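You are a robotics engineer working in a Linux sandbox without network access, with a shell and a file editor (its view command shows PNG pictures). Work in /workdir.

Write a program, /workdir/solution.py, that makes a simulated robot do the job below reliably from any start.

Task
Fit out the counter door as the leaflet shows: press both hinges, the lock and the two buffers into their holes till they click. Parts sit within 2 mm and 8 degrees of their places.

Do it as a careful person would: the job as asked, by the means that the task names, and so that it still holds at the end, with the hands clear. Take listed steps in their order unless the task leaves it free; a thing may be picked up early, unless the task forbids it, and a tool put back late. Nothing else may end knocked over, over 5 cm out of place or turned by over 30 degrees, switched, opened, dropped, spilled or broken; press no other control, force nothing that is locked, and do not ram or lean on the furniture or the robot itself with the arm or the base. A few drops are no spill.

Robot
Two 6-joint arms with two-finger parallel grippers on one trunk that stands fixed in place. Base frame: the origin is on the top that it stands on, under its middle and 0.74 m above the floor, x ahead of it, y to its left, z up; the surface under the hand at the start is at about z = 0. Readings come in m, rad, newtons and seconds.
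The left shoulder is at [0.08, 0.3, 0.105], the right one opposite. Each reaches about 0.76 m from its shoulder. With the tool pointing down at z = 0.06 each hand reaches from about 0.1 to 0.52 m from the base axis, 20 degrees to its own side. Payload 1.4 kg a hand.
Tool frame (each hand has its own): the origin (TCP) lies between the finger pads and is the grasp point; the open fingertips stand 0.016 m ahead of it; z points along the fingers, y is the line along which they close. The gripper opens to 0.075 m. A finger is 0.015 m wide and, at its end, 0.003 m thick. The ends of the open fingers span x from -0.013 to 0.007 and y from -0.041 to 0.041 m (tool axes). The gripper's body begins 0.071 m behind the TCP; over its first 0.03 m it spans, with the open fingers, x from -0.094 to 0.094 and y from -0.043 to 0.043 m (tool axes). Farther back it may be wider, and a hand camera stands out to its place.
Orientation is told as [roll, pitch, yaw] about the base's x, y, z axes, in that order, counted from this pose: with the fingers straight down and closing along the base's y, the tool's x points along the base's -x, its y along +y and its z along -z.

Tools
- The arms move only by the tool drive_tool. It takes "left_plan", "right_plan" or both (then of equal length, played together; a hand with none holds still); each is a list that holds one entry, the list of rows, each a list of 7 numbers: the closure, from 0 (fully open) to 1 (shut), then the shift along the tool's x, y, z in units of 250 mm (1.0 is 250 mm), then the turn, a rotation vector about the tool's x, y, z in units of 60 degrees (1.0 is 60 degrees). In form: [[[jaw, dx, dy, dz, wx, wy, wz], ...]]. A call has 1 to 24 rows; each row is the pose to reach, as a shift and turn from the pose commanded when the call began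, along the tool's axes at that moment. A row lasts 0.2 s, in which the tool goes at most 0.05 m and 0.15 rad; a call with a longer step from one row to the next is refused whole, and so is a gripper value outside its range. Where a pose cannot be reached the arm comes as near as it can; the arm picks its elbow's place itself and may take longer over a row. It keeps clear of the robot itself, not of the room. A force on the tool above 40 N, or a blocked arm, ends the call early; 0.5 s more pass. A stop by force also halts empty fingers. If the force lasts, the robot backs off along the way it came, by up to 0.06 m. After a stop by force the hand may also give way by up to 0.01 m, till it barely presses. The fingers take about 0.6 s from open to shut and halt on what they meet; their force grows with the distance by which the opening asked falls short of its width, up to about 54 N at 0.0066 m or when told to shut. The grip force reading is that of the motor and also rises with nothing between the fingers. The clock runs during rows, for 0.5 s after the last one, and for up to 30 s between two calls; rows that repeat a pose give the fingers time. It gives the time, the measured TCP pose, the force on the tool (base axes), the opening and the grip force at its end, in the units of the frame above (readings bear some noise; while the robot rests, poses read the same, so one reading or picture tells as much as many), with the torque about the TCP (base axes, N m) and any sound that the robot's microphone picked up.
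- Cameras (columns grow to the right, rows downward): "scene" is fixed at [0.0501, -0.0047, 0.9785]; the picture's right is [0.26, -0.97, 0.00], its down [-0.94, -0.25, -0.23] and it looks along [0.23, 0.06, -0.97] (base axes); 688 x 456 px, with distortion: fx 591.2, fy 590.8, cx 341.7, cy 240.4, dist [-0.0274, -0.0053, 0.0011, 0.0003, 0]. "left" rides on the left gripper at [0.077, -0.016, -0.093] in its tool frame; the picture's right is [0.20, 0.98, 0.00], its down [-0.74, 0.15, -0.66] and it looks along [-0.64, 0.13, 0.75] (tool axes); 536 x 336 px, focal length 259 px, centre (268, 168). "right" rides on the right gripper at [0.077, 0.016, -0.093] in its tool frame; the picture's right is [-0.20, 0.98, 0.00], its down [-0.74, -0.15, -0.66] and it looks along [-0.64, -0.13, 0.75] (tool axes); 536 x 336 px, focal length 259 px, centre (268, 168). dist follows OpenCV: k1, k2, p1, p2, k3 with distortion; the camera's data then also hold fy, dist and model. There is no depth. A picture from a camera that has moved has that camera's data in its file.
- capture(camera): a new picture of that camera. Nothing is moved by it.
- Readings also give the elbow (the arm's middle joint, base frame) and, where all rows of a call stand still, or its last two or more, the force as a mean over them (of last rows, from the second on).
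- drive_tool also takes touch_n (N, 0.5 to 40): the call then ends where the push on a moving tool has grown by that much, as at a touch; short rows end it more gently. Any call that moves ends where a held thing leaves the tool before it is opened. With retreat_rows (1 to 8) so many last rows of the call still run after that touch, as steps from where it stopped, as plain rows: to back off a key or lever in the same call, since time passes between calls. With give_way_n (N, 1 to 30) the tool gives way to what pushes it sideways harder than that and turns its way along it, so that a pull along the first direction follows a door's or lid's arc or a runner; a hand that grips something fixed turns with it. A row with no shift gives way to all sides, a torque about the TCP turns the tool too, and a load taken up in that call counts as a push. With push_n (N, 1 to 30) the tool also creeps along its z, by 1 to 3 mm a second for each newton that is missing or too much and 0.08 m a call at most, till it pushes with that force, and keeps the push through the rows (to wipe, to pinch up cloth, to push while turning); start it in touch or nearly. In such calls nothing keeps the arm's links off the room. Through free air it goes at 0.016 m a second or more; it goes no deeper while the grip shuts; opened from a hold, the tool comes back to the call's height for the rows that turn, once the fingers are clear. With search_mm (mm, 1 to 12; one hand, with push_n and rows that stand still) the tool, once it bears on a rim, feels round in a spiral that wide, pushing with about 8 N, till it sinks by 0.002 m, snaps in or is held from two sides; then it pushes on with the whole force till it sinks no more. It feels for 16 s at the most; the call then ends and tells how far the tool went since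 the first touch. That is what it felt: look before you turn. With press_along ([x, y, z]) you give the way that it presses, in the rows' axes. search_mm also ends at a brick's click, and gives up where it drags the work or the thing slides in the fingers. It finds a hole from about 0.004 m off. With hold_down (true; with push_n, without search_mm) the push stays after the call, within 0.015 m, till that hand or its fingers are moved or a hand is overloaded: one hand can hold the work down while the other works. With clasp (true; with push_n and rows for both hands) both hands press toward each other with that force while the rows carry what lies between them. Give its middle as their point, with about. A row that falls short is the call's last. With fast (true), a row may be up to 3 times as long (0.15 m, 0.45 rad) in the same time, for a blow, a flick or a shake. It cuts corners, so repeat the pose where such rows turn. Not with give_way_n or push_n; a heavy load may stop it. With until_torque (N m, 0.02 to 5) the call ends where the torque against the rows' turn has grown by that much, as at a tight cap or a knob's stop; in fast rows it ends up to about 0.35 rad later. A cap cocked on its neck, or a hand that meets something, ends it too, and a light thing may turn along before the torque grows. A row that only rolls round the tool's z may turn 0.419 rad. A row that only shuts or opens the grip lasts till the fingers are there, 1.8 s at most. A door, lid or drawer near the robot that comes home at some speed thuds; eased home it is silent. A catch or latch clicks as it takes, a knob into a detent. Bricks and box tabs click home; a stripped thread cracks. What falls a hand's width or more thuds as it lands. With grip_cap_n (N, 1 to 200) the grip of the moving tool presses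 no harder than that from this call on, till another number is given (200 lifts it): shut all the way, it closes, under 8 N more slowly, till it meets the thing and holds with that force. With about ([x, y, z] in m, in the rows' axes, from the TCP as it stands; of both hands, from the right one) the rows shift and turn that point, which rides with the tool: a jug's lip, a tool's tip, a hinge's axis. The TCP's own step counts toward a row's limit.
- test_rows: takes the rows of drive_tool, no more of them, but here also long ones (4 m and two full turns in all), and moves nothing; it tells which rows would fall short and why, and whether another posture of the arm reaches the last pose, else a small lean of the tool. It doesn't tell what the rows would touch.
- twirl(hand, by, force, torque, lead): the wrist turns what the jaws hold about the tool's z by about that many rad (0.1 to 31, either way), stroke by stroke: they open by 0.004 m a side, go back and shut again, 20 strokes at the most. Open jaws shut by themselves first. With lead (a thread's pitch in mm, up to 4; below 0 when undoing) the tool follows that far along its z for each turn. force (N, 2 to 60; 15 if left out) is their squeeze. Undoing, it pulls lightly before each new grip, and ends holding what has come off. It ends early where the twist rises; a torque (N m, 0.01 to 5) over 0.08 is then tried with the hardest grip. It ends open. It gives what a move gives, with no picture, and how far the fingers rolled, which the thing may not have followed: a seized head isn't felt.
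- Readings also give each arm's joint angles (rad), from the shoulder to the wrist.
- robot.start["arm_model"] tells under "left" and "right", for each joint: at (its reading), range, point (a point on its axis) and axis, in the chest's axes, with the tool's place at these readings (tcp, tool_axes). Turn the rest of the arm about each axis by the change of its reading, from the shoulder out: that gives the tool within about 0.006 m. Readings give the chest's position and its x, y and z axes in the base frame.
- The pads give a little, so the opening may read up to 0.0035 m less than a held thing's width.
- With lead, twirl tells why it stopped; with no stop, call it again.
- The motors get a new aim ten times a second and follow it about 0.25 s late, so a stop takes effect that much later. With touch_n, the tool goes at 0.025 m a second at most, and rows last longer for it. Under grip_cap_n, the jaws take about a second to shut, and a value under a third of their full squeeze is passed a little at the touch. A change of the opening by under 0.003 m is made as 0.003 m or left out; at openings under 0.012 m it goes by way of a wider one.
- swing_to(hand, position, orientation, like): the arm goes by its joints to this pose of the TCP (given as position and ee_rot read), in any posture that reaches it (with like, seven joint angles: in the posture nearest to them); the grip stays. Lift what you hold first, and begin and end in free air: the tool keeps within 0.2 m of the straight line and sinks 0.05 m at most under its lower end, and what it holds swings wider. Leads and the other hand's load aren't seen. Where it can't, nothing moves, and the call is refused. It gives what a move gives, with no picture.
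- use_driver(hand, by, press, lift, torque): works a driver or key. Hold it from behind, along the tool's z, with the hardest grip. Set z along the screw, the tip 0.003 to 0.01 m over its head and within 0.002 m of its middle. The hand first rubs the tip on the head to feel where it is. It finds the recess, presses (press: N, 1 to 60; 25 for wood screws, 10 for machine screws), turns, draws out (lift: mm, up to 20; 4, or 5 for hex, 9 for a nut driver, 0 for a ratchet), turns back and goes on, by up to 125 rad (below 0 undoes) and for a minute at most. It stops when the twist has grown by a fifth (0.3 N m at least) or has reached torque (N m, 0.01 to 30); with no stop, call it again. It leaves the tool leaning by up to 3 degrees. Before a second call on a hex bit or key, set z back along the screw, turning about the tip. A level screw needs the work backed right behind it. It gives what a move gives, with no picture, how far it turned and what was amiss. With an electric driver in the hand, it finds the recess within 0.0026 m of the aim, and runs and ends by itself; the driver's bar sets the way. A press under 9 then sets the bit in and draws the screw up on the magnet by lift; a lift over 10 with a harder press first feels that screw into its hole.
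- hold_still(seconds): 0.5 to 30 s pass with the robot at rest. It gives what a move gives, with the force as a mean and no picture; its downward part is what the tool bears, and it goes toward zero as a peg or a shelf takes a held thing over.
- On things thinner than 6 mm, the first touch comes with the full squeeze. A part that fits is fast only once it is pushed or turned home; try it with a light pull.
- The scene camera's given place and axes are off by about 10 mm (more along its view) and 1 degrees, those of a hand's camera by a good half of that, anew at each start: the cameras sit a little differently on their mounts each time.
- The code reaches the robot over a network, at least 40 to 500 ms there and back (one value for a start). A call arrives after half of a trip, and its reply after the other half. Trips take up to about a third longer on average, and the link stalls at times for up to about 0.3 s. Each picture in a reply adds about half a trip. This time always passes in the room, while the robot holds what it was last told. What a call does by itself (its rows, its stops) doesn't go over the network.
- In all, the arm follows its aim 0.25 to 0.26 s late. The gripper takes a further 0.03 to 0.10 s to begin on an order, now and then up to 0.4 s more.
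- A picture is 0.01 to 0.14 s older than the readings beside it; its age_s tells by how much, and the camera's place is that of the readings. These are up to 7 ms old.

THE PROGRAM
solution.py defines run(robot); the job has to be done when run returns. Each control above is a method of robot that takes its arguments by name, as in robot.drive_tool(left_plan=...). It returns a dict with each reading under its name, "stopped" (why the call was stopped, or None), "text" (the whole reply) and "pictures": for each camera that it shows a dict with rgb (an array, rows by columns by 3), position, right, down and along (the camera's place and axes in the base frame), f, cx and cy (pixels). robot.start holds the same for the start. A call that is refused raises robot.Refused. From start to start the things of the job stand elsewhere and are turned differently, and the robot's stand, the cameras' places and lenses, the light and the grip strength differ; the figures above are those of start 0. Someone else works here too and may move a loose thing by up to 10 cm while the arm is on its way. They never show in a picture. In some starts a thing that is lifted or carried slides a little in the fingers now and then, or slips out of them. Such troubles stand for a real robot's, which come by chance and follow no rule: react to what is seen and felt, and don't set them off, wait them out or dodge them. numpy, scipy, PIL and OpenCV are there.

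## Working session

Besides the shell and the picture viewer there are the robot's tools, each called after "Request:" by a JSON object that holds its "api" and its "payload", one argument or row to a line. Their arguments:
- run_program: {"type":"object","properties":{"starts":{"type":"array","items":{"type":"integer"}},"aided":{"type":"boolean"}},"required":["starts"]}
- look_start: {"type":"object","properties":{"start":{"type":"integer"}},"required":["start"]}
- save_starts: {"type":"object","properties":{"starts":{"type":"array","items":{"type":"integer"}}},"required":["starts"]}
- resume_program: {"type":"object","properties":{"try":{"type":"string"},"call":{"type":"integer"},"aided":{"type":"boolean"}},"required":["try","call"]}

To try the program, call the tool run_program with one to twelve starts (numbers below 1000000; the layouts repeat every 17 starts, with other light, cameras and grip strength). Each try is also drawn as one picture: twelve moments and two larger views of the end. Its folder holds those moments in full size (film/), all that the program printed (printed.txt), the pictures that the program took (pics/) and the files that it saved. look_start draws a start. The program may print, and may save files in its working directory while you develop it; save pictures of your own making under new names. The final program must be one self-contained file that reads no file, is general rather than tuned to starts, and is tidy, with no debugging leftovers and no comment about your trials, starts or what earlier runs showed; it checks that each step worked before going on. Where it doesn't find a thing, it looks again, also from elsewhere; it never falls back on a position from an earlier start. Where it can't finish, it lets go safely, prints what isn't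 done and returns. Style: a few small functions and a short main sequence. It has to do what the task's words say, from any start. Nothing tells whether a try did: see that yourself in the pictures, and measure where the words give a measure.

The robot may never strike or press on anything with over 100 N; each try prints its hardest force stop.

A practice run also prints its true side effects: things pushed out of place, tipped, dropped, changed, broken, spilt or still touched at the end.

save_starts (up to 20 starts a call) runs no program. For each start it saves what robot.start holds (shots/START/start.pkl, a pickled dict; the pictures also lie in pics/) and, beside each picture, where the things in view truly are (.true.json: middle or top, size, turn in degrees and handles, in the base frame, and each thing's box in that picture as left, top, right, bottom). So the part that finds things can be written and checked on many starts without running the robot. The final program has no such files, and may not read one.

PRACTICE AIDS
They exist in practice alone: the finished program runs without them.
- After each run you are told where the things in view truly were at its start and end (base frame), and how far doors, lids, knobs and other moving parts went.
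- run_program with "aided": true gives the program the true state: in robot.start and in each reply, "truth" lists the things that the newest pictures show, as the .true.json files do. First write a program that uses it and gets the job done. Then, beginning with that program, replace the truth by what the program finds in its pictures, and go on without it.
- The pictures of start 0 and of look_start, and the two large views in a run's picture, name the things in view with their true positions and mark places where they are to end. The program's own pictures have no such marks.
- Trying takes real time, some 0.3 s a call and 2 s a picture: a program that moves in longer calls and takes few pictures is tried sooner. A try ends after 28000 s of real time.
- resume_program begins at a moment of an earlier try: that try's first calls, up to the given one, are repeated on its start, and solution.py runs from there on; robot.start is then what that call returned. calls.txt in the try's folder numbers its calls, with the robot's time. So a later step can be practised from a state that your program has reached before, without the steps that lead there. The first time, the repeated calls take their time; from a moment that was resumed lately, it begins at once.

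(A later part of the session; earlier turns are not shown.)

```bash
cd /workdir; cat src/40_arm.py src/50_bench.py
```

```text
# ---------------------------------------------------------------- one arm

UPPER, FORE, WRIST, BEND = 0.264, 0.2522, 0.074, 0.2402
WRIST_IN_TOOL = np.array([-0.044, 0.0, -0.166])
LOW = np.array([-2.4, -1.53, 0.035, -1.535, -1.535, -2.059])
HIGH = np.array([2.4, 2.05, 3.05, 1.535, 1.535, 2.059])
DOWN = np.diag([-1.0, 1.0, -1.0])
OPEN = 75 * MM
DROOP = np.array([0, 0.2, 0.1, 0.12, 0, 0]) * DEG
PALM = box([-0.094, -0.05, -0.101], [0.02, 0.05, -0.068])
LINK_MIX = np.array([[0, 1 - k, k, 0] for k in (0, 0.25, 0.5, 0.75, 1)] + [[0, 0, 0.5, 0.5], [0, 0, 0, 1]])
HAND_BALLS = MM * np.array(
    [[-44, 0, z, 36] for z in (-105, -135)] + [[x, y, -85, 18] for x in (-80, -44, -8) for y in (-35, 0, 35)]
    + [[x, 0, -108, 14] for x in (10, 35, 60)] + [[85, y, -109, 16] for y in (-24, 0, 24)])


def leans(q):
    """How far the upper arm, the forearm and the wrist lean from the upright."""
    return np.cumsum(q[..., 1:4], -1) - [0, BEND, 0]


def skeleton(q):
    """The places of the shoulder, elbow and wrist joints and the tool's pose, seen from the arm's foot."""
    yaw, lean = about(Z, q[..., 0]), leans(q)
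    links = np.stack([np.sin(lean), 0 * lean, np.cos(lean)], -1) * [[UPPER], [FORE], [WRIST]]
    joints = (np.cumsum(np.insert(links, 0, 0, -2), -2) + 0.02 * X) @ np.swapaxes(yaw, -1, -2)
    turn = yaw @ about(Y, lean[..., 2]) @ about(X, q[..., 4]) @ about(Z, q[..., 5])
    return joints, pose(turn, joints[..., 3, :] - turn @ WRIST_IN_TOOL)


def angles_for(T):
    """The joint angles for a tool pose seen from the arm's foot; nan where there are none."""
    x, y, z = np.moveaxis(T[..., :3, 3] + T[..., :3, :3] @ WRIST_IN_TOOL, -1, 0)
    yaw = np.arctan2(y, x)
    turn = about(Z, -yaw) @ T[..., :3, :3]
    lean = np.arctan2(turn[..., 0, 2], turn[..., 2, 2]) % (2 * np.pi)
    out, up = np.hypot(x, y) - 0.02 - WRIST * np.sin(lean), z - WRIST * np.cos(lean)
    with np.errstate(invalid="ignore"):
        bend = np.arccos((out ** 2 + up ** 2 - UPPER ** 2 - FORE ** 2) / (2 * UPPER * FORE))
    shoulder = np.arctan2(out, up) - np.arctan2(FORE * np.sin(bend), UPPER + FORE * np.cos(bend))
    return np.stack([yaw, shoulder, bend + BEND, lean - shoulder - bend - BEND,
                     -np.arcsin(np.clip(turn[..., 1, 2], -1, 1)), np.arctan2(turn[..., 1, 0], turn[..., 1, 1])], -1)


def slack(q):
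    """How far the joints are from their limits, and the wrist from standing over the foot."""
    outward = np.sin(leans(q)) @ [UPPER, FORE, WRIST] - 0.015
    return np.nan_to_num(np.minimum(np.minimum(q - LOW, HIGH - q).min(-1), 3 * outward), nan=-1)


def gravity(q):
    """Roughly the torque, in N m, that the arm's weight puts on each joint."""
    return (np.sin(leans(q)) * [9.0, 5.4, 1.7]) @ np.c_[np.zeros(3), np.tri(3), np.zeros((3, 2))]


def friction(q):
    """How far each joint's aim has to lead before the joint moves."""
    return ([0.5, 0.2, 0.25, 0.8, 1.05, 0.85] + np.abs(gravity(q)) * [0, 0.11, 0.12, 0.3, 0, 0]) * DEG


def finger_poses(tool, opening):
    return [(FINGERS[side], tool @ pose(at=np.multiply.outer(opening, side / 2 * Y))) for side in (-1, 1)]


def camera_pose(picture):
    axes = np.c_[picture["right"], picture["down"], picture["along"]]
    return pose(Rotation.from_matrix(axes).as_matrix(), picture["position"])


class Trouble(Exception):
    """A step did not work out."""


class Arm:
    """An arm's joints as read (q) and as commanded (aim), and the errors found in its model."""

    def __init__(self, robot, hand):
        self.robot, self.hand, self.side = robot, hand, 1 if hand == "left" else -1
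        self.plain_foot = pose(at=[0.06, 0.3 * self.side, 0.105])
        self.clicks = 0
        self.read(robot.start)
        self.plain_mount = inv(self.plain(self.q)) @ camera_pose(robot.start["pictures"][hand])
        self.aim, self.opening, self.load = self.q, OPEN, None
        self.set_errors(np.zeros(25))

    def set_errors(self, errors):
        """Errors count in units of their usual spread: joint zeros, backlash, flex, foot, camera mount."""
        self.errors, self.zeros = errors, 2.5 * DEG * errors[:6]
        self.backlash = ([0.17, 0.2, 0.1, 0.1, 0.1, 0.1] + 0.07 * errors[6:12]) * DEG
        self.flex = (0.08 + 0.05 * errors[12]) * DEG
        self.foot = self.plain_foot @ twist(spread_of(1, [2, 4, 5]) * errors[13:19])
        self.mount = self.plain_mount @ twist(spread_of(0.6, [4, 4, 7]) * errors[19:])

    def offsets(self, q, lead=0.0):
        """How far the links truly are from the motors' angles."""
        weight = gravity(q)
        return self.zeros + self.flex * weight + self.backlash * np.tanh(5 * weight - 2 * lead / friction(q))

    def read(self, reply):
        turn = Rotation.from_euler("xyz", reply[self.hand + "_ee_rot"]).as_matrix() @ DOWN
        self.q = angles_for(inv(self.plain_foot) @ pose(turn, reply[self.hand + "_position"]))
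        self.width, self.reply = reply[self.hand + "_width"], reply
        self.clicks += any(sound in str(reply.get("heard")) for sound in ("snap", "click"))

    @property
    def gap(self):
        return max(self.opening, self.width) if self.load else self.opening

    @property
    def holds(self):
        return self.opening == 0 and self.width > 2 * MM

    def plain(self, q):
        return self.plain_foot @ skeleton(q)[1]

    def tool(self, q=None, aim=None):
        """The tool's true pose, now or at other readings."""
        q, aim = (self.q, self.aim) if q is None else (q, aim)
        return self.foot @ skeleton(q + self.offsets(q, aim - q))[1]

    def solve(self, T):
        links = angles_for(inv(self.foot) @ T)
        return links - self.offsets(links - self.offsets(links))

    def balls(self, q, opening, laden):
        """Centres and radii of balls that stand for the arm, its fingers and what they hold."""
        joints, tool = skeleton(q + self.offsets(q))
        tool = self.foot @ tool
        large = [carry(self.foot, LINK_MIX @ joints), carry(tool, HAND_BALLS[:, :3])]
        small = [carry(T, finger.skin) for finger, T in finger_poses(tool, opening)]
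        small += [carry(tool @ self.load.in_hand, self.load.shape.skin)] if self.load and laden else []
        radii = np.r_[np.full(len(LINK_MIX), 0.042), HAND_BALLS[:, 3], np.zeros(sum(s.shape[-2] for s in small))]
        return np.concatenate(large + small, -2), radii

    def own_room(self, q):
        """The gap between the hand and the arm's own upper link."""
        joints, tool = skeleton(q)
        elbow, hand = joints[..., 1:2, :] - joints[..., :1, :], carry(tool, HAND_BALLS[:, :3]) - joints[..., :1, :]
        nearest = np.clip((hand * elbow).sum(-1, keepdims=True) / UPPER ** 2, 0, 1) * elbow
        return (norm(hand - nearest, axis=-1) - HAND_BALLS[:, 3]).min(-1) - 0.032

    def link_solids(self):
        joints, tool = carry(self.foot, skeleton(self.q + self.zeros)[0]), self.tool()
        chain = np.vstack([joints[0] - 0.08 * Z, joints, carry(tool, HAND_BALLS[0, :3])])
        return [beam(a, b, 0.04) for a, b in zip(chain, chain[1:])] + placed(tool, [PALM])

    def finger_solids(self, grow):
        return [s for finger, T in finger_poses(self.tool(), self.width) for s in placed(T, finger.solids, grow)]

    def solids(self):
        stalk = beam(*carry(self.tool(), np.array([[0, 0, -0.105], [0.085, 0, -0.102]])), 0.025)
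        return self.link_solids() + self.finger_solids(5 * MM) + [stalk]

    def call(self, tool, **arguments):
        """Use one of the robot's tools; gives the reason if it fell short."""
        try:
            self.read(getattr(self.robot, tool)(**arguments))
        except self.robot.Refused:
            return "a move was refused"
        return self.reply["stopped"] or ("out of reach" in self.reply["text"] and "a pose was out of reach")

    def sync(self):
        """Make the commanded pose known again, by commanding the present one outright."""
        self.aim = np.clip(self.q, LOW + 0.01, HIGH - 0.01)
        T = self.plain(self.aim)
        angles = Rotation.from_matrix(T[:3, :3] @ DOWN).as_euler("xyz")
        self.call("swing_to", hand=self.hand, position=T[:3, 3].tolist(), orientation=angles.tolist(),
                  like=list(self.reply[self.hand + "_joint angles"]))

    def play(self, aims, **options):
        """Drive through joint aims, a row for each; gives the reason if it fell short."""
        for first in range(0, len(aims), 24):
            chunk = np.clip(aims[first:first + 24], LOW, HIGH)
            moves = untwist(inv(self.plain(self.aim)) @ self.plain(chunk))
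            rows = [[1 - self.opening / OPEN, *(m[3:] / 0.25).tolist(), *(m[:3] / (60 * DEG)).tolist()] for m in moves]
            stopped = self.call("drive_tool", **{self.hand + "_plan": [rows]}, **options)
            self.aim = chunk[-1]
            if stopped or "push_n" in options:
                self.sync()
                return stopped
        return None

    def paced(self, corners, stride):
        """Joint aims from the present one through some corners, in steps that a row allows."""
        aims = [self.aim]
        for corner in corners:
            fine = self.plain(np.linspace(aims[-1], corner, 13))
            steps = untwist(inv(fine[:-1]) @ fine[1:])
            rows = 12 * max(norm(steps[:, :3], axis=1).max() / 0.14, norm(steps[:, 3:], axis=1).max() / stride)
            aims += list(np.linspace(aims[-1], corner, int(rows) + 2)[1:])
        return aims[1:]

    def follow(self, corners, stride=0.045, rest=3, **options):
        """Go through joint poses, each aim leading its joint by the friction that holds it back."""
        aims, stuck, lead = [], self.q, self.aim - self.q
        for q in corners:
            moves = np.abs(q - stuck) > 0.12 * DEG
            lead = np.where(moves, np.sign(q - stuck) * friction(q) - DROOP, lead)
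            stuck = np.where(moves, q, stuck)
            aims.append(stuck + lead)
        aims = self.paced(aims, stride)
        before = ([self.aim] + aims)[-2]
        aims[-1:] = [before + share * (aims[-1] - before) for share in [0.55, 0.85] + [1] * rest]
        return self.play(aims, **options)

    def slide(self, T, step=0.008, **options):
        """Move the tool straight to a pose."""
        start = self.tool()
        move = untwist(inv(start) @ T)
        count = int(max(norm(move[3:]) / step, norm(move[:3]) / 0.06)) + 1
        path = self.solve(start @ twist(np.linspace(move / count, move, count)))
        path = path[slack(path) > -0.03]
        return self.follow(path, **options) if len(path) else None

    def settle(self, T, within=MM, tries=3):
        """Bring the tool exactly to a pose, shaking the joints free of their friction ever more gently."""
        q, bias = self.solve(T), -DROOP
        if slack(q) < -0.03 or np.abs(q - self.q).max() > 0.6:
            raise Trouble("a pose was out of reach")
        shakes = np.repeat(np.linspace(1.4, 0.45, 10) * (-1) ** np.arange(10), 2)[:, None] * [1, 1, -1, 1, -1, 1]
        for _ in range(tries):
            miss = self.tool()[:3, 3] - T[:3, 3]
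            if norm(miss * [1, 1, 0.7]) < within and np.abs(self.q - q).max() < 0.5 * DEG:
                break
            if self.play(self.paced([q + bias], 0.045) + list(q + bias + shakes * friction(q)) + [q + bias] * 2):
                break
            bias = np.clip(bias + 0.4 * (q - self.q), -0.6 * DEG, 0.6 * DEG)

    def set_jaws(self, opening, **options):
        self.opening = float(np.clip(opening, 0, OPEN))
        return self.play([self.aim] * 4, **options)
# ---------------------------------------------------------------- the bench: what stands where, and how to get about

class Lost(Exception):
    """A thing is not to be found, so the whole bench has to be looked over again."""


class Thing:
    def __init__(self, name, shape, T):
        self.name, self.shape, self.pose = name, shape, T

    @property
    def centre(self):
        return carry(self.pose, self.shape.centre)[0]

    def boxes(self, grow=0.0):
        return placed(self.pose, self.shape.boxes, grow)

    def solids(self, grow=0.0):
        return placed(self.pose, self.shape.solids, grow)


TABLE = np.array([[0.0, 0, 1, 0]])
MAST = [box([-0.055, -0.055, 0], [0.055, 0.055, 0.12]), beam(0.1 * Z, np.array([-0.2, 0, 0.6]), 0.04)]
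FOOT = hull(np.vstack(prism(circle(64, n=12), -105, 25)))
EFFORT = np.array([1.0, 1.0, 0.8, 0.5, 0.4, 0.25])


class Bench:
    def __init__(self, robot):
        self.robot, self.arms = robot, [Arm(robot, "left"), Arm(robot, "right")]
        self.door, self.boards, self.leaflet, self.parts, self.views = None, [], [], [], []
        self.headroom, self.dice = 0.1, np.random.default_rng(1)

    @property
    def slabs(self):
        return ([self.door] if self.door else []) + self.boards

    @property
    def clicks(self):
        return sum(arm.clicks for arm in self.arms)

    def kin(self, kind):
        return [part for part in self.parts if part.kind is kind]

    def other(self, arm):
        return self.arms[arm is self.arms[0]]

    def nearest_arm(self, point):
        return min(self.arms, key=lambda arm: norm(point - arm.foot[:3, 3]))

    def obstacles(self, *skipped):
        """Solids for all that stands on the bench; headroom covers what has not been found yet."""
        things = [thing for thing in self.slabs + self.parts if thing not in skipped]
        return [TABLE - [0, 0, 0, self.headroom]] + MAST + self.leaflet + [s for t in things for s in t.boxes()]

    def blockers(self, *skipped):
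        things = [thing for thing in self.slabs + self.parts if thing not in skipped]
        return self.leaflet + [s for t in things for s in t.boxes(-0.5 * MM)]

    def ground(self, points):
        """The height of the table, the door or a board under some points."""
        flat = points * [1, 1, 0] + SLAB_TOP / 2 * Z
        return SLAB_TOP * (distance([box for slab in self.slabs for box in slab.boxes()], flat) < 0)

    def clearings(self, part):
        """Free spots, on the door and on the table, on which a part can be put down."""
        door = carry(self.door.pose, lattice(np.array([0, -0.07, 0.07]), [0], [0]))
        table = lattice(np.arange(0.2, 0.45, 0.03), span(0.42, 0.03), [0])
        table = table[distance(self.obstacles(part)[1:], table + 0.01 * Z) > 0.03 + np.ptp(part.shape.corners) / 2]
        nearest = [table[norm(table - [0.32, y, 0], axis=1).argmin()] for y in (-0.15, 0.15) if len(table)]
        return np.array([*door, *nearest])

    def room(self, arm, q, solids, opening=None, laden=True):
        """The gap between the arm, at each of these joint angles, and the solids."""
        centres, radii = arm.balls(q, arm.gap if opening is None else opening, laden)
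        return np.minimum((distance(solids + placed(arm.plain_foot, [FOOT]), centres) - radii).min(-1), arm.own_room(q))

    def route(self, arm, goal, margin):
        """Corners of a free way to the goal, or None; near its ends it may be as tight as they are."""
        solids = self.obstacles(arm.load) + self.other(arm).solids()
        ends = np.array([arm.q, goal])
        tight = self.room(arm, ends, solids) - 2 * MM
        if tight[1] < -6 * MM:
            return None

        def free(q):
            away = norm((q[:, None] - ends) * EFFORT, axis=2)
            return (self.room(arm, q, solids) > np.minimum((tight + 0.05 * away).min(1), margin)) & (slack(q) > -0.03)

        def passable(a, b):
            return free(np.linspace(a, b, int(norm((b - a) * EFFORT) / 0.025) + 3)).all()

        if passable(*ends):
            return [goal]
        share = np.clip(self.dice.uniform(-0.3, 1.3, (500, 1)), 0, 1)
        nodes = ends[0] + share * (ends[1] - ends[0]) + self.dice.normal([0, -0.1, -0.1, 0, 0, 0], 0.5, (500, 6)) \
            * self.dice.uniform(0.1, 1, (500, 1))
        nodes = nodes[slack(nodes) > 0.02]
        nodes = np.vstack([ends, nodes[free(nodes)][:120]])
        cost, sound = norm((nodes[:, None] - nodes) * EFFORT, axis=2) ** 1.2 + 0.1, set()
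        cost[0, 1] = cost[1, 0] = 0
        for _ in range(600):
            after, path = dijkstra(cost, indices=1, return_predecessors=True)[1], [0]
            if after[0] < 0:
                break
            while path[-1] != 1:
                path.append(after[path[-1]])
            for a, b in zip(path, path[1:]):
                if (a, b) not in sound and not passable(nodes[a], nodes[b]):
                    cost[a, b] = cost[b, a] = 0
                    break
                sound.add((a, b))
            else:
                return list(nodes[path[1:]])
        return None

    def travel(self, arm, goal):
        for margin in (0.025, 0.015, 0.008):
            corners = self.route(arm, goal, margin)
            if corners:
                break
        else:
            raise Trouble(f"no free way for the {arm.hand} arm")
        way = np.vstack([arm.q] + corners)
        way = np.vstack([np.linspace(a, b, 3)[1:] for a, b in zip(way, way[1:])])
        stopped = arm.follow(way, stride=0.035 if arm.load else 0.045, rest=5)
        if stopped:
            raise Trouble(stopped)

    def park(self, arm):
        rest = np.array([0.35 * arm.side, -0.55, 1.25, 1.2, 0, 0])
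        if np.abs(arm.q - rest).max() > 0.1:
            self.travel(arm, rest)

    def snap(self, arm):
        """A picture from a hand's camera."""
        picture = self.robot.capture(camera=arm.hand)["pictures"][arm.hand]
        view = View(picture, arm.tool() @ arm.mount, arm.finger_solids(1.5 * MM))
        view.blockers += placed(arm.tool(), [PALM]) + arm.link_solids()[:3] + self.other(arm).solids() + MAST
        view.arm, view.q, view.aim, view.width = arm, arm.q, arm.aim, arm.width
        return view

    def look_from(self, arm, q):
        with suppress(Trouble):
            self.park(self.other(arm))
            self.travel(arm, q)
        self.views.append(self.snap(arm))
        return self.views[-1]

    def overview(self):
        """A picture from the scene camera."""
        picture = self.robot.capture(camera="scene")["pictures"]["scene"]
        return View(picture, camera_pose(picture), [s for arm in self.arms for s in arm.solids()] + MAST)

    def glimpses(self, arm, q, points):
        """How well, from 0 to 1, the arm's camera would see each point from each joint pose."""
        tools = arm.tool(q, q)
        in_tool, eyes = carry(inv(tools), points), (tools @ arm.mount)[:, None, :3, 3]
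        ahead = carry(inv(arm.mount), in_tool)
        seen = (np.abs(ahead[..., :2]) < ahead[..., 2:] * [0.98, 0.6]).all(-1)
        hand = [s for finger, T in finger_poses(np.eye(4), arm.opening) for s in placed(T, finger.solids, 2 * MM)]
        seen[seen] = ~crosses(hand + [PALM], in_tool[seen], arm.mount[:3, 3]) & ~crosses(
            self.blockers() + MAST, *(np.broadcast_to(ends, in_tool.shape)[seen] for ends in (points, eyes)))
        return seen * unit(eyes - points)[..., 2] / (1 + (norm(eyes - points, axis=-1) / 0.42) ** 4)

    def scan(self, arm, points, count, near, far):
        """Take pictures that between them show the points best."""
        targets = points[self.dice.choice(len(points), 5)] * 0.6 + points.mean(0) * 0.4
        q = np.vstack([self.outlooks(arm, target, near, far, 50)[:40] for target in targets])
        if not len(q):
            return
        quality, need, chosen = self.glimpses(arm, q, points), np.ones(len(points)), []
        for _ in range(count):
            novelty = np.minimum(norm(q[:, None] - ([arm.q] + chosen), axis=2).min(1), 1)
            best = (quality @ need * novelty).argmax()
            chosen.append(q[best])
            need *= 1 - 0.7 * quality[best]
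        for goal in in_order(chosen, arm.q):
            self.look_from(arm, goal)

    def outlooks(self, arm, target, near, far, lowest, margin=0.02, skipped=()):
        """Joint angles from which the arm's camera sees a point, from at least some degrees above it."""
        count = 1500
        heading, roll = self.dice.uniform(0, 2 * np.pi, (2, count))
        sight = about(Z, heading) @ about(Y, (180 - self.dice.uniform(0, 90 - lowest, count)) * DEG)
        eyes = target - sight[:, :, 2] * self.dice.uniform(near, far, (count, 1))
        q = arm.solve(pose(sight @ about(Z, roll) @ about(X, -0.28), eyes) @ inv(arm.mount))
        fit = (slack(q) > 0.06) & ~crosses(self.blockers(*skipped) + MAST, eyes, target + 5 * MM * Z)
        q = q[fit][:300]
        return q[self.room(arm, q, self.obstacles() + self.other(arm).solids()) > margin] if len(q) else q


def varied(q, count, start, traits):
    """Some of the joint poses whose traits differ most."""
    chosen = [0][:len(q)]
    while len(chosen) < min(count, len(q)):
        chosen.append(norm(traits[:, None] - traits[chosen], axis=2).min(1).argmax())
    return in_order(q[chosen], start)


def in_order(goals, start):
    order, rest = [start], list(goals)
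    while rest:
        order.append(rest.pop(int(norm((np.array(rest) - order[-1]) * EFFORT, axis=1).argmin())))
    return order[1:]
```

```bash
cd /workdir; cat src/70_plan.py
```

```text
# ---------------------------------------------------------------- choosing grips and resting places

Grip = namedtuple("Grip", "hold width cost seats")
HOVER, REGRIP, SPARES = 25 * MM, 6.0, np.array([14, 6]) * MM


def grips(point, width, headings, pad, tilts=span(135, 15), skews=(0,), cost=0.0):
    """Tool poses in a part's frame that put a spot (x, z) of the pads on a point of the part."""
    turns = [(about(Z, heading * DEG) @ DOWN @ about(Y, tilt * DEG) @ about(Z, skew * DEG), skew == 0)
             for heading, tilt, skew in product(headings, tilts, skews)]
    return [Grip(pose(turn, MM * (point - turn @ [pad[0], 0, pad[1]])), width * MM, cost, square)
            for turn, square in turns]


def lying(shape, tilts):
    """Poses of a shape tilted about x and y, with its middle over the origin and its lowest point on z = 0."""
    T = pose(Rotation.from_euler("xy", tilts, degrees=True).as_matrix())
    T[:, :3, 3] = -carry(T, shape.centre)[:, 0]
    return raised(T, -carry(T, shape.corners)[..., 2].min(1))


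class Kind:
    """A kind of part: its holes in the door, the ways it can be put down or lean, and where fingers fit on it."""

    def __init__(self, name, shape, holes, rests, leans, holds, presses, headroom, faintest, spins=1):
        self.name, self.shape, self.depth = name, shape, -shape.corners[:, 2].min()
        self.size = np.ptp(shape.corners, axis=0).max()
        self.spots = pose(at=level(np.array(holes), 0))
        self.spins = pose(about(Z, np.arange(spins) * 2 * np.pi / spins))
        self.rests, self.postures = lying(shape, rests), lying(shape, rests + leans)
        self.grips = Grip(*map(np.array, zip(*filter(self.leaves_free, holds))))
        self.presses = Grip(*map(np.array, zip(*presses)))
        self.headroom, self.faintest = headroom, faintest

    def leaves_free(self, grip):
        fingers = finger_poses(grip.hold, grip.width + 3 * MM)
        hand = [s for finger, T in fingers for s in placed(T, finger.solids)] + placed(grip.hold, [PALM], 5 * MM)
        tips = np.vstack([carry(T, finger.skin) for finger, T in fingers])
        return min(distance(hand, self.shape.skin).min(), distance(self.shape.solids, tips).min()) > 0.5 * MM


TIPS, SQUARE = (-1, 13.3), (0, 90, 180, 270)
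KINDS = [
    Kind("hinge", HINGE, CUPS, [(0, 0), (107, 0), (-92, 0)],
         [(x, 0) for x in (76, 91, 122, -76, -107)] + [(-92, y) for y in (-45, -30, -15, 15, 30, 45)],
         grips([0, 8.9, 42], 18, SQUARE, (-2, 2)) + grips([0, 8.9, 55], 18, SQUARE, (-2, 2), cost=0.3)
         + grips([0, 8.9, 48], 18, SQUARE, (0, 7), cost=1.0),
         grips([0, -7, 1.8], 34, (90, 270), TIPS, span(20, 10))
         + grips([0, 8.9, 66.9], 0, range(0, 360, 30), TIPS, span(20, 10), cost=3.0),
         headroom=0.1, faintest=0.12),
    Kind("lock", LOCK, [LOCK_HOLE], [(0, 0), (180, 0), (-90, 0)],
         [(x, 0) for x in (25, -25, 53, -50, -73, 90)] + [(0, y) for y in (25, -25, 50, -50, 73, -73, 90, -90)]
         + [(31, 27), (31, -27), (15, 45), (15, -45)],
         grips([0, 0, 7], 39.4, (90, 270), (-1, 8)) + grips([0, 0, 9], 39.4, (90, 270), (0, 8), cost=0.5)
         + grips([0, -2, 7], 44, (0, 180), (-1, 8), cost=4.0),
         grips([0, 2, 13], 0, range(0, 360, 30), TIPS, span(20, 10)),
         headroom=0.04, faintest=0.2),
    Kind("buffer", BUFFER, BUFFER_HOLES, [(90, 0)], [(x, 0) for x in (40, 60, 110, 129, 150, 180)],
         grips([0, 0, 6], 15.8, (0,), (-1, 8), span(30, 15))
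         + grips([0, 0, 6], 15.8, (0,), (1, 8.7), (35, 39, 45, 60), cost=1.0)
         + grips([0, 0, 6], 15.8, (0,), (-2, 10), (-39, -45, -52, -60))
         + grips([0, 0, 5], 15.8, (0,), (-2, 6.5), (-105, -90, -75, 75, 90, 105))
         + grips([0, 0, 1], 15.8, (0,), (-2, 10), (120, 128, 135))
         + grips([0, 0, 1], 15.8, (0,), (0.5, 9.3), (-135, -142))
         + grips([0, 0, 2], 22, (0,), (-1, 7), (-90, 90), (-60, -30, 30, 60, 90), cost=2.0),
         grips([0, 0, 11.3], 0, range(0, 360, 30), TIPS, span(20, 10)),
         headroom=0.005, faintest=0.25, spins=24)]


def strain(bench, arm, part, places, holds, openings):
    """What it costs the arm to hold the part, by place, spin, grip and each of the grip's openings."""
    places = places[:, None] @ part.kind.spins
    up = np.einsum("psi,gij->psgj", places[..., 2, :3], holds[:, :3, :3])
    costs = np.full(up.shape[:3] + openings.shape[1:], np.inf)
    place, spin, grip = np.nonzero((np.abs(up[..., 1]) < 0.4) & (up[..., 2] < -0.4))
    tools = places[place, spin] @ holds[grip]
    q = arm.solve(tools)
    free = np.minimum(slack(q), slack(arm.solve(raised(tools, HOVER))) + 0.03)
    place, spin, grip, tools, q, free = (column[free > 0.06] for column in (place, spin, grip, tools, q, free))
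    for k in range(openings.shape[1] if len(q) else 0):
        gap = bench.room(arm, q, bench.obstacles(part), openings[grip, k], False)
        cost = (1.5 * k + 2 * MM / np.maximum(gap, 2 * MM) + 0.1 / free + 0.1 * gravity(q)[:, 1]
                + 4 * (1 + tools[:, 2, 2]) + 20 * tools[:, 2, 1] ** 2)
        costs[place, spin, grip, k] = np.where(gap > 0.5 * MM, cost, np.inf)
    return costs


def fingertips_on(bench, part):
    """The arm, the tool's pose in the part's frame and the opening with which to press on the part."""
    holds, widths, extra, _ = part.kind.presses
    costs = np.array([strain(bench, arm, part, part.pose[None], holds, widths[:, None])[0, 0, :, 0] for arm in bench.arms])
    costs += extra + bench.dice.uniform(0, 1 + 2 * part.failures, costs.shape)
    if not np.isfinite(costs).any():
        raise Trouble(f"no fingertip reaches the {part.name}")
    hand, k = np.unravel_index(costs.argmin(), costs.shape)
    return bench.arms[hand], holds[k], widths[k]


class Plan:
    """The cheapest way for a part to its seat, by way of resting places where one grip doesn't do."""

    def __init__(self, bench, part, spot):
        self.bench, self.part, self.seat, self.grips = bench, part, bench.door.pose @ spot, part.kind.grips
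        holds, openings = self.grips.hold, self.grips.width[:, None] + SPARES
        self.rests = self.values = None
        self.picks = np.array([strain(bench, arm, part, part.pose[None], holds, openings)[0] for arm in bench.arms])
        self.picks += self.grips.cost[:, None] + bench.dice.uniform(0, part.failures, (2, 1, len(holds), 1))
        self.onward = np.array([self.seatings(arm, holds, openings[:, 1:]).min(0) for arm in bench.arms])
        self.onward[:, ~self.grips.seats] = np.inf
        if self.cost > 2 * REGRIP:
            self.add_rests()

    @property
    def totals(self):
        return self.picks + self.onward[:, None, :, None]

    @property
    def cost(self):
        return self.totals.min()

    def seatings(self, arm, holds, openings):
        """Costs by spin and grip; a grip that only gets the part started in its hole costs more."""
        seats = raised(self.seat, np.array([0, self.part.kind.depth - 4 * MM]))
        costs = strain(self.bench, arm, self.part, seats, holds, openings)[..., 0]
        return 1.5 * np.minimum(costs[0], costs[1] + 1)

    def add_rests(self):
        bench, kind = self.bench, self.part.kind
        yaws = pose(about(Z, np.arange(18) * 20 * DEG), bench.clearings(self.part)[:, None] + MM * Z)
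        self.rests = (yaws[:, :, None] @ kind.rests).reshape(-1, 4, 4)
        holding = np.array([strain(bench, arm, self.part, self.rests, self.grips.hold, self.grips.width[:, None] + SPARES[0])
                            for arm in bench.arms]).min((2, 4))
        for _ in range(3):
            self.values = (holding + self.grips.cost + self.onward[:, None]).min((0, 2)) + REGRIP
            self.onward = np.minimum(self.onward, (holding + self.values[:, None]).min(1))

    def first_grip(self):
        """The arm, the tool's pose in the part's frame and the opening to come with."""
        if not np.isfinite(self.cost):
            raise Trouble(f"no grip reaches the {self.part.name}")
        hand, spin, k, narrow = np.unravel_index(self.totals.argmin(), self.totals.shape)
        self.hold, self.square = self.part.kind.spins[spin] @ self.grips.hold[k], self.grips.seats[k]
        return self.bench.arms[hand], self.hold, self.grips.width[k] + SPARES[narrow]

    def present_grip(self, arm):
        """The grip as planned, unless the part has slid or turned far in the fingers."""
        off = np.abs(untwist(self.hold @ self.part.in_hand)) > spread_of(8, 5)
        return (inv(self.part.in_hand) if off.any() else self.hold)[None], np.array([[arm.width + SPARES[1]]])

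    def seat_for(self, arm):
        """The pose in which the arm can seat the part that it holds, or None."""
        costs = self.seatings(arm, *self.present_grip(arm))[:, 0]
        return self.seat @ self.part.kind.spins[costs.argmin()] if self.square and np.isfinite(costs).any() else None

    def rest_for(self, arm):
        """The pose in which the arm had best put down the part that it holds."""
        if self.rests is None:
            self.add_rests()
        costs = strain(self.bench, arm, self.part, self.rests, *self.present_grip(arm))[:, :, 0, 0] + self.values[:, None]
        if not np.isfinite(costs).any():
            raise Trouble(f"there is no good place for the {self.part.name}")
        rest, spin = np.unravel_index(costs.argmin(), costs.shape)
        return self.rests[rest] @ self.part.kind.spins[spin]
```

```bash
cd /workdir; cat src/75_parts.py src/80_handle.py src/90_main.py
```

```text
# ---------------------------------------------------------------- finding the parts

FEET = [box([0, y - 0.11, -1], [0.12, y + 0.11, 1]) for y in (-0.3, 0.3)]


class Part(Thing):
    """A part, with its pose in the tool's frame as gripped and as last seen, and the spot of the door that it went to."""

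    def __init__(self, kind):
        super().__init__(kind.name, kind.shape, None)
        self.kind, self.grasp, self.in_hand, self.spot = kind, None, None, None
        self.home, self.failures = False, 0


def peaks(bench, kind, views):
    """The likeliest places of a part, going by its colour."""
    evidence = part_maps(bench, views)[KINDS.index(kind)].astype("f4")
    fine, wide = (cv2.GaussianBlur(evidence, (0, 0), share * kind.size / CELL).ravel() for share in (0.2, 0.8))
    points = CELLS + np.outer(bench.ground(CELLS) + 3 * MM, Z)
    taken = MAST + FEET + bench.leaflet + [solid for part in bench.parts for solid in part.boxes(4 * MM)]
    evidence = (fine - wide) * (distance(taken, points) > 0)
    for part in bench.kin(kind):
        evidence *= norm(points[:, :2] - part.centre[:2], axis=1) > 0.5 * kind.size
    found = []
    while len(found) < 4 and evidence.max() > kind.faintest:
        found.append(points[evidence.argmax()] + 7 * MM * Z)
        log("  peak", kind.name, found[-1], round(evidence.max(), 2))  #dev
        evidence *= norm(points - found[-1], axis=1) > 0.01 + 0.6 * kind.size
    return found


def recognise(bench, kind, views, near):
    """The agreement and the pose of the best fit of a kind of part near a point, however it lies there."""
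    reach = 0.008 + 0.3 * kind.size
    around = near * [1, 1, 0] + flat_shifts(reach + 0.01, 5 * MM) + SLAB_TOP / 2 * Z
    postures = [raised(kind.postures, ground) for ground in np.unique(bench.ground(around))]
    holes = [solid for seat in bench.door.pose @ kind.spots for solid in placed(seat, [box([0, 0, -1], [0, 0, 0])], 5 * MM)]
    if distance(holes + [solid for board in bench.boards for solid in board.boxes()], around).min() < 0:
        postures.append(raised(lying(kind.shape, [(0, 0)]), SLAB_TOP - kind.depth + np.array([0, 4 * MM])))
    yaws = pose(about(Z, np.arange(0, 2 * np.pi, min(0.009 / kind.size, 15 * DEG))), near * [1, 1, 0])
    score, T = best_fit(views, kind.shape, yaws @ np.concatenate(postures)[:, None], flat_shifts(reach, reach / 10),
                        spread_of([4, 4, 8], [4, 4, 1]), bench.blockers(), 2)
    if T[2, 2] > np.cos(3.5 * DEG):
        T = refine(views, kind.shape, righted(T), spread_of([0.1, 0.1, 3], [3, 3, 1]), bench.blockers())
    return score, T


def close_views(bench, near):
    """Pictures of a point from close by, and from three sides."""
    arm, q = bench.nearest_arm(near), np.zeros((0, 6))
    with suppress(Trouble):
        bench.park(bench.other(arm))
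    for closest in (0.13, 0.17, 0.21, 0.25, 0.3):
        if len(q) < 30:
            q = np.vstack([q, bench.outlooks(arm, near, closest, closest + 0.04, 45)])
    eyes = (arm.tool(q, q) @ arm.mount)[:, :3, 3]
    return [bench.look_from(arm, goal) for goal in varied(q, 3, arm.q, unit(eyes - near))]


def inspect(bench, part, near, least):
    """Look closely at a place, and say whether the part is there."""
    views = close_views(bench, near)
    score, T = recognise(bench, part.kind, views, near)
    shown = [agreement([view], part.shape, T, bench.blockers(), 2) for view in views]
    known = any(norm(carry(T, part.shape.centre) - other.centre) < 0.3 * part.kind.size for other in bench.kin(part.kind))
    log("  inspect", part.name, carry(T, part.shape.centre)[0], "tilt %.0f" % (np.arccos(T[2, 2]) / DEG), round(score, 2), np.array(shown).T.ravel(), fit=(views, part.shape, T, bench.blockers()))  #dev
    if known or score < least or any(share < 0.2 and count > 30 for share, count in shown):
        return False
    part.pose = T
    bench.parts.append(part)
    return True


def search(bench, part, views, last=None):
    """Look for a part in the views at hand, then round its likeliest place, then farther and farther out."""
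    rounds = [0.13], [0.22], [0.22, *bench.boards], bench.arms, bench.arms, []
    for areas, least in zip(rounds, np.linspace(0.48, 0.38, len(rounds))):
        for near in peaks(bench, part.kind, views):
            if inspect(bench, part, near, least):
                return
            last = near if last is None else last
        first = len(bench.views)
        for area in areas:
            if isinstance(area, Arm):
                bench.scan(area, workspace(area), 8, 0.24, 0.36)
            elif isinstance(area, Thing):
                bench.scan(bench.nearest_arm(area.centre), round_about(area.pose, 0.15, 0.18), 5, 0.22, 0.33)
            elif last is not None:
                bench.scan(bench.nearest_arm(last), round_about(pose(at=last), area, area), 4, 0.22, 0.33)
        views = bench.views[first:]
    raise Lost(f"a {part.name} was not found")


def find_parts(bench):
    """Find the tallest parts first, so that the hands may come lower for the others."""
    views = list(bench.views)
    for kind in KINDS:
        bench.headroom = kind.headroom
        while len(bench.kin(kind)) < len(kind.spots):
            search(bench, Part(kind), views)
    bench.headroom = 0.0


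def find_again(bench, part):
    """Find a part that has been let go of, or that is not where it was."""
    last = part.centre * [1, 1, 0]
    last[2] = bench.ground(last[None])[0] + 0.01
    bench.parts.remove(part)
    bench.headroom = part.kind.headroom
    if not inspect(bench, part, last, 0.48):
        search(bench, part, [], last)
    bench.headroom = 0.0
# ---------------------------------------------------------------- taking, placing and pressing

SIGHT = pose(about(Y, -40 * DEG))


def go_above(bench, arm, tool, height):
    """Travel to over a tool pose, as near to this height as the arm allows."""
    q = arm.solve(raised(tool, np.linspace(height, 0, 12)))
    if not (slack(q) > -0.08).any():
        raise Trouble("a pose was out of reach")
    bench.park(bench.other(arm))
    bench.travel(arm, np.clip(q[np.argmax(slack(q) > -0.08)], LOW + 0.02, HIGH - 0.02))


def rise(arm, height):
    arm.slide(raised(arm.tool(), height), step=0.005)


def clearance(part, tool):
    """How far a tool has to rise for its fingertips to clear the part's top."""
    return carry(part.pose, part.shape.corners)[:, 2].max() - carry(tool, FINGERS[1].skin)[:, 2].min()


def push(arm, force, aims, **options):
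    """Press straight down with a force, while going through some joint aims."""
    here, below = arm.plain(arm.solve(raised(arm.tool(), np.array([0, -5 * MM]))))
    down = np.nan_to_num(unit((inv(here) @ below)[:3, 3])) - 0.01 * arm.tool()[2, :3]
    arm.play(aims, push_n=force, press_along=down.tolist(), **options)


def see_part(bench, part, view):
    """Fit a part that should lie about where it was found."""
    blockers = bench.blockers(part)
    if agreement([view], part.shape, part.pose, blockers)[1] > 25:
        shifts = lattice(span(5 * MM, MM), span(5 * MM, MM), [0]) @ view.camera[:3, :3].T
        score, T = best_fit([view], part.shape, [part.pose[None]], shifts, spread_of([0.2, 0.2, 1.5], [1, 1, 0.2]), blockers)
        log("  see part %.2f" % score, (T - part.pose)[:3, 3] / MM, fit=([view], part.shape, T, blockers))  #dev
        if score < 0.35:
            raise Trouble(f"the {part.name} is not where it was")
        part.pose = T


def see_in_hand(bench, arm, view):
    """Fit the held part: about as it was gripped, unless it clearly has slid along the pads or turned between them."""
    part, tool, blockers = arm.load, arm.tool(), bench.blockers(arm.load)
    if not arm.holds:
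        raise Trouble(f"the {part.name} slipped out")
    sight, turned = tool @ SIGHT, tool @ pose(about(Y, span(45 * DEG, 3 * DEG))) @ part.grasp
    score, T = best_fit([view], part.shape, [(tool @ part.grasp)[None]], np.outer(span(2 * MM, MM), sight[:3, 0]),
                        spread_of(0.2, [2, 0.5, 0.15]), blockers, frame=sight)
    slides = lattice(span(14 * MM, MM), [0], span(14 * MM, MM)) @ tool[:3, :3].T
    better, slid = best_fit([view], part.shape, [turned], slides, spread_of([0.5, 2, 0.5], [2, 0.5, 2]), blockers, frame=tool)
    log("  in hand %.2f" % score, untwist(inv(tool) @ T @ inv(part.grasp)) / spread_of(1, 1), "%.2f" % better, untwist(inv(tool) @ slid @ inv(part.grasp)) / spread_of(1, 1), arm.width, fit=([view], part.shape, slid if better > max(score + 0.15, 0.45) else T, blockers))  #dev
    if better > max(score + 0.15, 0.45):
        T, part.grasp = slid, inv(tool) @ slid
    part.pose, part.in_hand = T, inv(tool) @ T


def see_hole(bench, view, spot):
    """The pose of a hole of the door as this view has it, which takes up what is left of the arm's errors."""
    blockers, hole = [solid for part in bench.parts for solid in part.solids(MM)], bench.door.pose @ spot
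    T = refine([view], DOOR, bench.door.pose, spread_of([0.2, 0.2, 2], [4, 4, 0.7]), blockers, pose(at=hole[:3, 3]),
               (10, 7, 5, 3, 2, 1.5))
    score, count = agreement([view], DOOR, T, blockers)
    log("  door %.2f %d" % (score, count), (T @ spot - hole)[:3, 3] / MM, fit=([view], DOOR, T, blockers))  #dev
    if score < 0.35 and count > 30:
        raise Lost("the door is not where it was")
    return T @ spot


def pick(bench, plan):
    """Take a part and lift it clear; gives the arm that holds it."""
    part, (arm, hold, opening) = plan.part, plan.first_grip()
    log("pick", part.name, arm.hand, "cost %.1f" % plan.cost, "tilts %.0f %.0f" % tuple(np.arccos(-T[2, 2]) / DEG * np.sign(T[2, 0]) for T in (part.pose @ hold, hold)), "%.3f" % opening)  #dev
    arm.set_jaws(opening)
    go_above(bench, arm, part.pose @ hold, clearance(part, part.pose @ hold) + 12 * MM)
    see_part(bench, part, bench.snap(arm))
    tool = part.pose @ hold
    if arm.slide(tool, step=0.005, touch_n=8) and (arm.tool() - tool)[2, 3] > 5 * MM:
        raise Trouble(f"the fingers met something by the {part.name}")
    arm.settle(tool, 1.1 * MM)
    log("  there", untwist(inv(tool) @ arm.tool()) / spread_of(1, 1), arm.reply[arm.hand + "_ft_force"])  #dev
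    if norm((arm.tool() - tool)[:3, 3]) > 4 * MM:
        raise Trouble(f"the fingers did not get round the {part.name}")
    arm.set_jaws(0)
    if not arm.holds:
        raise Trouble(f"the fingers missed the {part.name}")
    part.grasp = part.in_hand = inv(arm.tool()) @ part.pose
    part.grasp[1, 3], arm.load = inv(hold)[1, 3], part
    arm.sync()
    rise(arm, 0.032)
    see_in_hand(bench, arm, bench.snap(arm))
    return arm


def let_go(arm):
    """Open the fingers and lift them clear of the part."""
    part, arm.load = arm.load, None
    arm.set_jaws(arm.width + 0.01)
    rise(arm, np.clip(clearance(part, arm.tool()), 0, 0.06) + 0.02)


def set_down(bench, arm):
    """Lower the held part on to what is under it, and let go."""
    part = arm.load
    if arm.holds:
        corners = carry(arm.tool() @ part.in_hand, part.shape.corners)
        arm.slide(raised(arm.tool(), min((bench.ground(corners) - corners[:, 2]).max() - MM, 0)), step=0.005, touch_n=5)
    part.pose = arm.tool() @ part.in_hand
    let_go(arm)


def lay(bench, arm, rest):
    """Put the held part down where it can be gripped better."""
    log("  lay", rest[:3, 3], "tilt %.0f" % (np.arccos(rest[2, 2]) / DEG))  #dev
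    go_above(bench, arm, rest @ inv(arm.load.in_hand), 0.02)
    see_in_hand(bench, arm, bench.snap(arm))
    set_down(bench, arm)


def look_at_fit(bench, arm, spot):
    """The pose of the hole under the held part, from a picture that shows both."""
    view = bench.snap(arm)
    see_in_hand(bench, arm, view)
    hole = see_hole(bench, view, spot)
    log("  fit", untwist(inv(hole) @ arm.load.pose) / spread_of(1, 1))  #dev
    return hole


def is_started(arm, hole):
    """Whether the held part is more than half way into its hole."""
    return (arm.tool() @ arm.load.in_hand - hole)[2, 3] < 0.62 * arm.load.kind.depth


def feel_in(arm, hole):
    """Lower the held part into its hole, feeling round for it and twisting where it lands on the rim."""
    part = arm.load
    push(arm, 5, [arm.aim] * 8)
    log("  light", untwist(inv(hole) @ arm.tool() @ part.in_hand) / spread_of(1, 1), said(arm))  #dev
    if not is_started(arm, hole):
        push(arm, 10, [arm.aim] * 4, search_mm=4)
        log("  search", untwist(inv(hole) @ arm.tool() @ part.in_hand) / spread_of(1, 1), said(arm))  #dev
    if not is_started(arm, hole) and len(part.kind.spins) == 1:
        twists = spun(arm.tool() @ part.in_hand, 5 * DEG * np.sin(np.arange(1, 21) * np.pi / 10))
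        q = arm.solve(twists @ inv(part.in_hand))
        push(arm, 8, arm.paced(q[slack(q) > 0], 0.01) + [arm.aim])
        log("  twist", untwist(inv(hole) @ arm.tool() @ part.in_hand) / spread_of(1, 1), said(arm))  #dev


def insert(bench, arm, seat):
    """Put the held part into its hole, and push it home if the fingers leave room; says whether it went in."""
    part, depth, spot, clicks = arm.load, arm.load.kind.depth, inv(bench.door.pose) @ seat, arm.clicks
    go_above(bench, arm, seat @ inv(part.in_hand), depth + 0.018)
    for aside in np.array([0, 0, 3, -3]) * MM:
        for height in (7 * MM, 3 * MM):
            hole = look_at_fit(bench, arm, spot)
            hover = pose(at=aside * (arm.tool() @ SIGHT)[:3, 2] * [1, 1, 0] + (depth + height) * Z) @ hole
            arm.settle(hover @ inv(part.in_hand))
        feel_in(arm, hole)
        if arm.clicks > clicks or is_started(arm, look_at_fit(bench, arm, spot)):
            if carry(inv(part.in_hand), FINGERS[1].skin)[:, 2].min() > 0:
                push(arm, 30, [arm.aim] * 16)
                log("  firm", untwist(inv(hole) @ arm.tool() @ part.in_hand) / spread_of(1, 1), said(arm))  #dev
            part.pose, part.spot = seat, spot
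            let_go(arm)
            return True
        rise(arm, 8 * MM)
    rise(arm, 0.02)
    return False


def press(bench, part):
    """Press a part that stands in its hole with the fingertips."""
    proud = max((part.pose - bench.door.pose)[2, 3], 2 * MM)
    part.pose = raised(bench.door.pose @ part.spot, proud)
    arm, hold, opening = fingertips_on(bench, part)
    arm.set_jaws(opening)
    go_above(bench, arm, part.pose @ hold, max(clearance(part, part.pose @ hold), 0) + 0.016)
    tool = raised(see_hole(bench, bench.snap(arm), part.spot), proud) @ hold
    arm.slide(raised(tool, 4 * MM), step=0.005, touch_n=8)
    arm.settle(raised(tool, 4 * MM), 1.2 * MM)
    push(arm, 30, [arm.aim] * 20)
    log("  press", arm.hand, opening, "tilt %.0f" % (np.arccos(-hold[2, 2]) / DEG), untwist(inv(tool) @ arm.tool()) / spread_of(1, 1), said(arm))  #dev
    rise(arm, clearance(part, arm.tool()) + 0.025)
# ---------------------------------------------------------------- the job

def spot_of(bench, part):
    """The spot of the door in whose hole the part stands, pressed home or not; else None."""
    for spot in part.kind.spots:
        off = inv(bench.door.pose @ spot) @ part.pose
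        if (norm(off[:2, 3]) < 6 * MM and off[2, 3] < 0.7 * part.kind.depth and off[2, 2] > np.cos(20 * DEG)
                and (len(part.kind.spins) > 1 or off[0, 0] > np.cos(15 * DEG))):
            return spot
    return None


def next_plan(bench, kind):
    """The cheapest first step of the cheapest way to share out the loose parts among the free holes."""
    taken = [part.spot[:3, 3] for part in bench.kin(kind) if part.spot is not None]
    free = [spot for spot in kind.spots if all(norm(spot[:3, 3] - place) > 0.01 for place in taken)]
    plans = [[Plan(bench, part, spot) for spot in free] for part in bench.kin(kind) if part.spot is None]
    shares = [[row[k] for row, k in zip(plans, order)] for order in permutations(range(len(free)), len(plans))]
    return min(min(shares, key=lambda share: sum(min(plan.cost, 99) for plan in share)), key=lambda plan: plan.cost)


def bring(bench, plan):
    """Take a part and put it into its hole, or else down where it can be gripped better."""
    arm = pick(bench, plan)
    seat = plan.seat_for(arm)
    if seat is None or not insert(bench, arm, seat):
        lay(bench, arm, plan.rest_for(arm))


def check(bench, part, clicked):
    """A part is home when it has clicked and the pictures show it in its place."""
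    if clicked and part.spot is not None:
        part.pose = bench.door.pose @ part.spot
        views = close_views(bench, part.centre)
        part.home = agreement(views, part.shape, part.pose, bench.blockers(part), 2.5)[0] > 0.35
        log("  home?", part.home, agreement(views, part.shape, part.pose, bench.blockers(part), 2.5), fit=(views, part.shape, part.pose, bench.blockers(part)))  #dev
    if not part.home:
        find_again(bench, part)
        part.spot = spot_of(bench, part)
        part.home = clicked and part.spot is not None


def back_off(bench):
    """Put down what the hands hold, and lift them clear."""
    for arm in bench.arms:
        if arm.load:
            set_down(bench, arm)
        elif arm.tool()[2, 3] < 0.12:
            arm.set_jaws(max(arm.opening, 0.03))
            rise(arm, 0.05)


def fit(bench, kind):
    """Fit all parts of a kind, step by step from wherever a part has got to."""
    for part in bench.kin(kind):
        part.spot = spot_of(bench, part)
    steps = 4 + 5 * len(kind.spots)
    while not all(part.home for part in bench.kin(kind)):
        steps -= 1
        if steps < 0:
            raise Lost(f"a {kind.name} would not go home")
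        standing = [part for part in bench.kin(kind) if part.spot is not None and not part.home]
        plan = None if standing else next_plan(bench, kind)
        part, clicks = plan.part if plan else standing[0], bench.clicks
        try:
            bring(bench, plan) if plan else press(bench, part)
        except Trouble as trouble:
            print(f"Trying again: {trouble}")
            part.failures += 1
            back_off(bench)
        check(bench, part, bench.clicks > clicks)


def withdraw(bench):
    back_off(bench)
    for arm in bench.arms:
        with suppress(Trouble):
            bench.park(arm)


def run(robot):
    bench = Bench(robot)
    for _ in range(4):
        try:
            survey(bench)
            find_parts(bench)
            for kind in KINDS:
                fit(bench, kind)
            break
        except (Lost, Trouble) as trouble:
            print(f"Looking afresh: {trouble}")
        finally:
            withdraw(bench)
    for kind in KINDS:
        missing = len(kind.spots) - sum(part.home for part in bench.kin(kind))
        if missing:
            print(f"Not done: {missing} {kind.name}(s) not pressed home")
```

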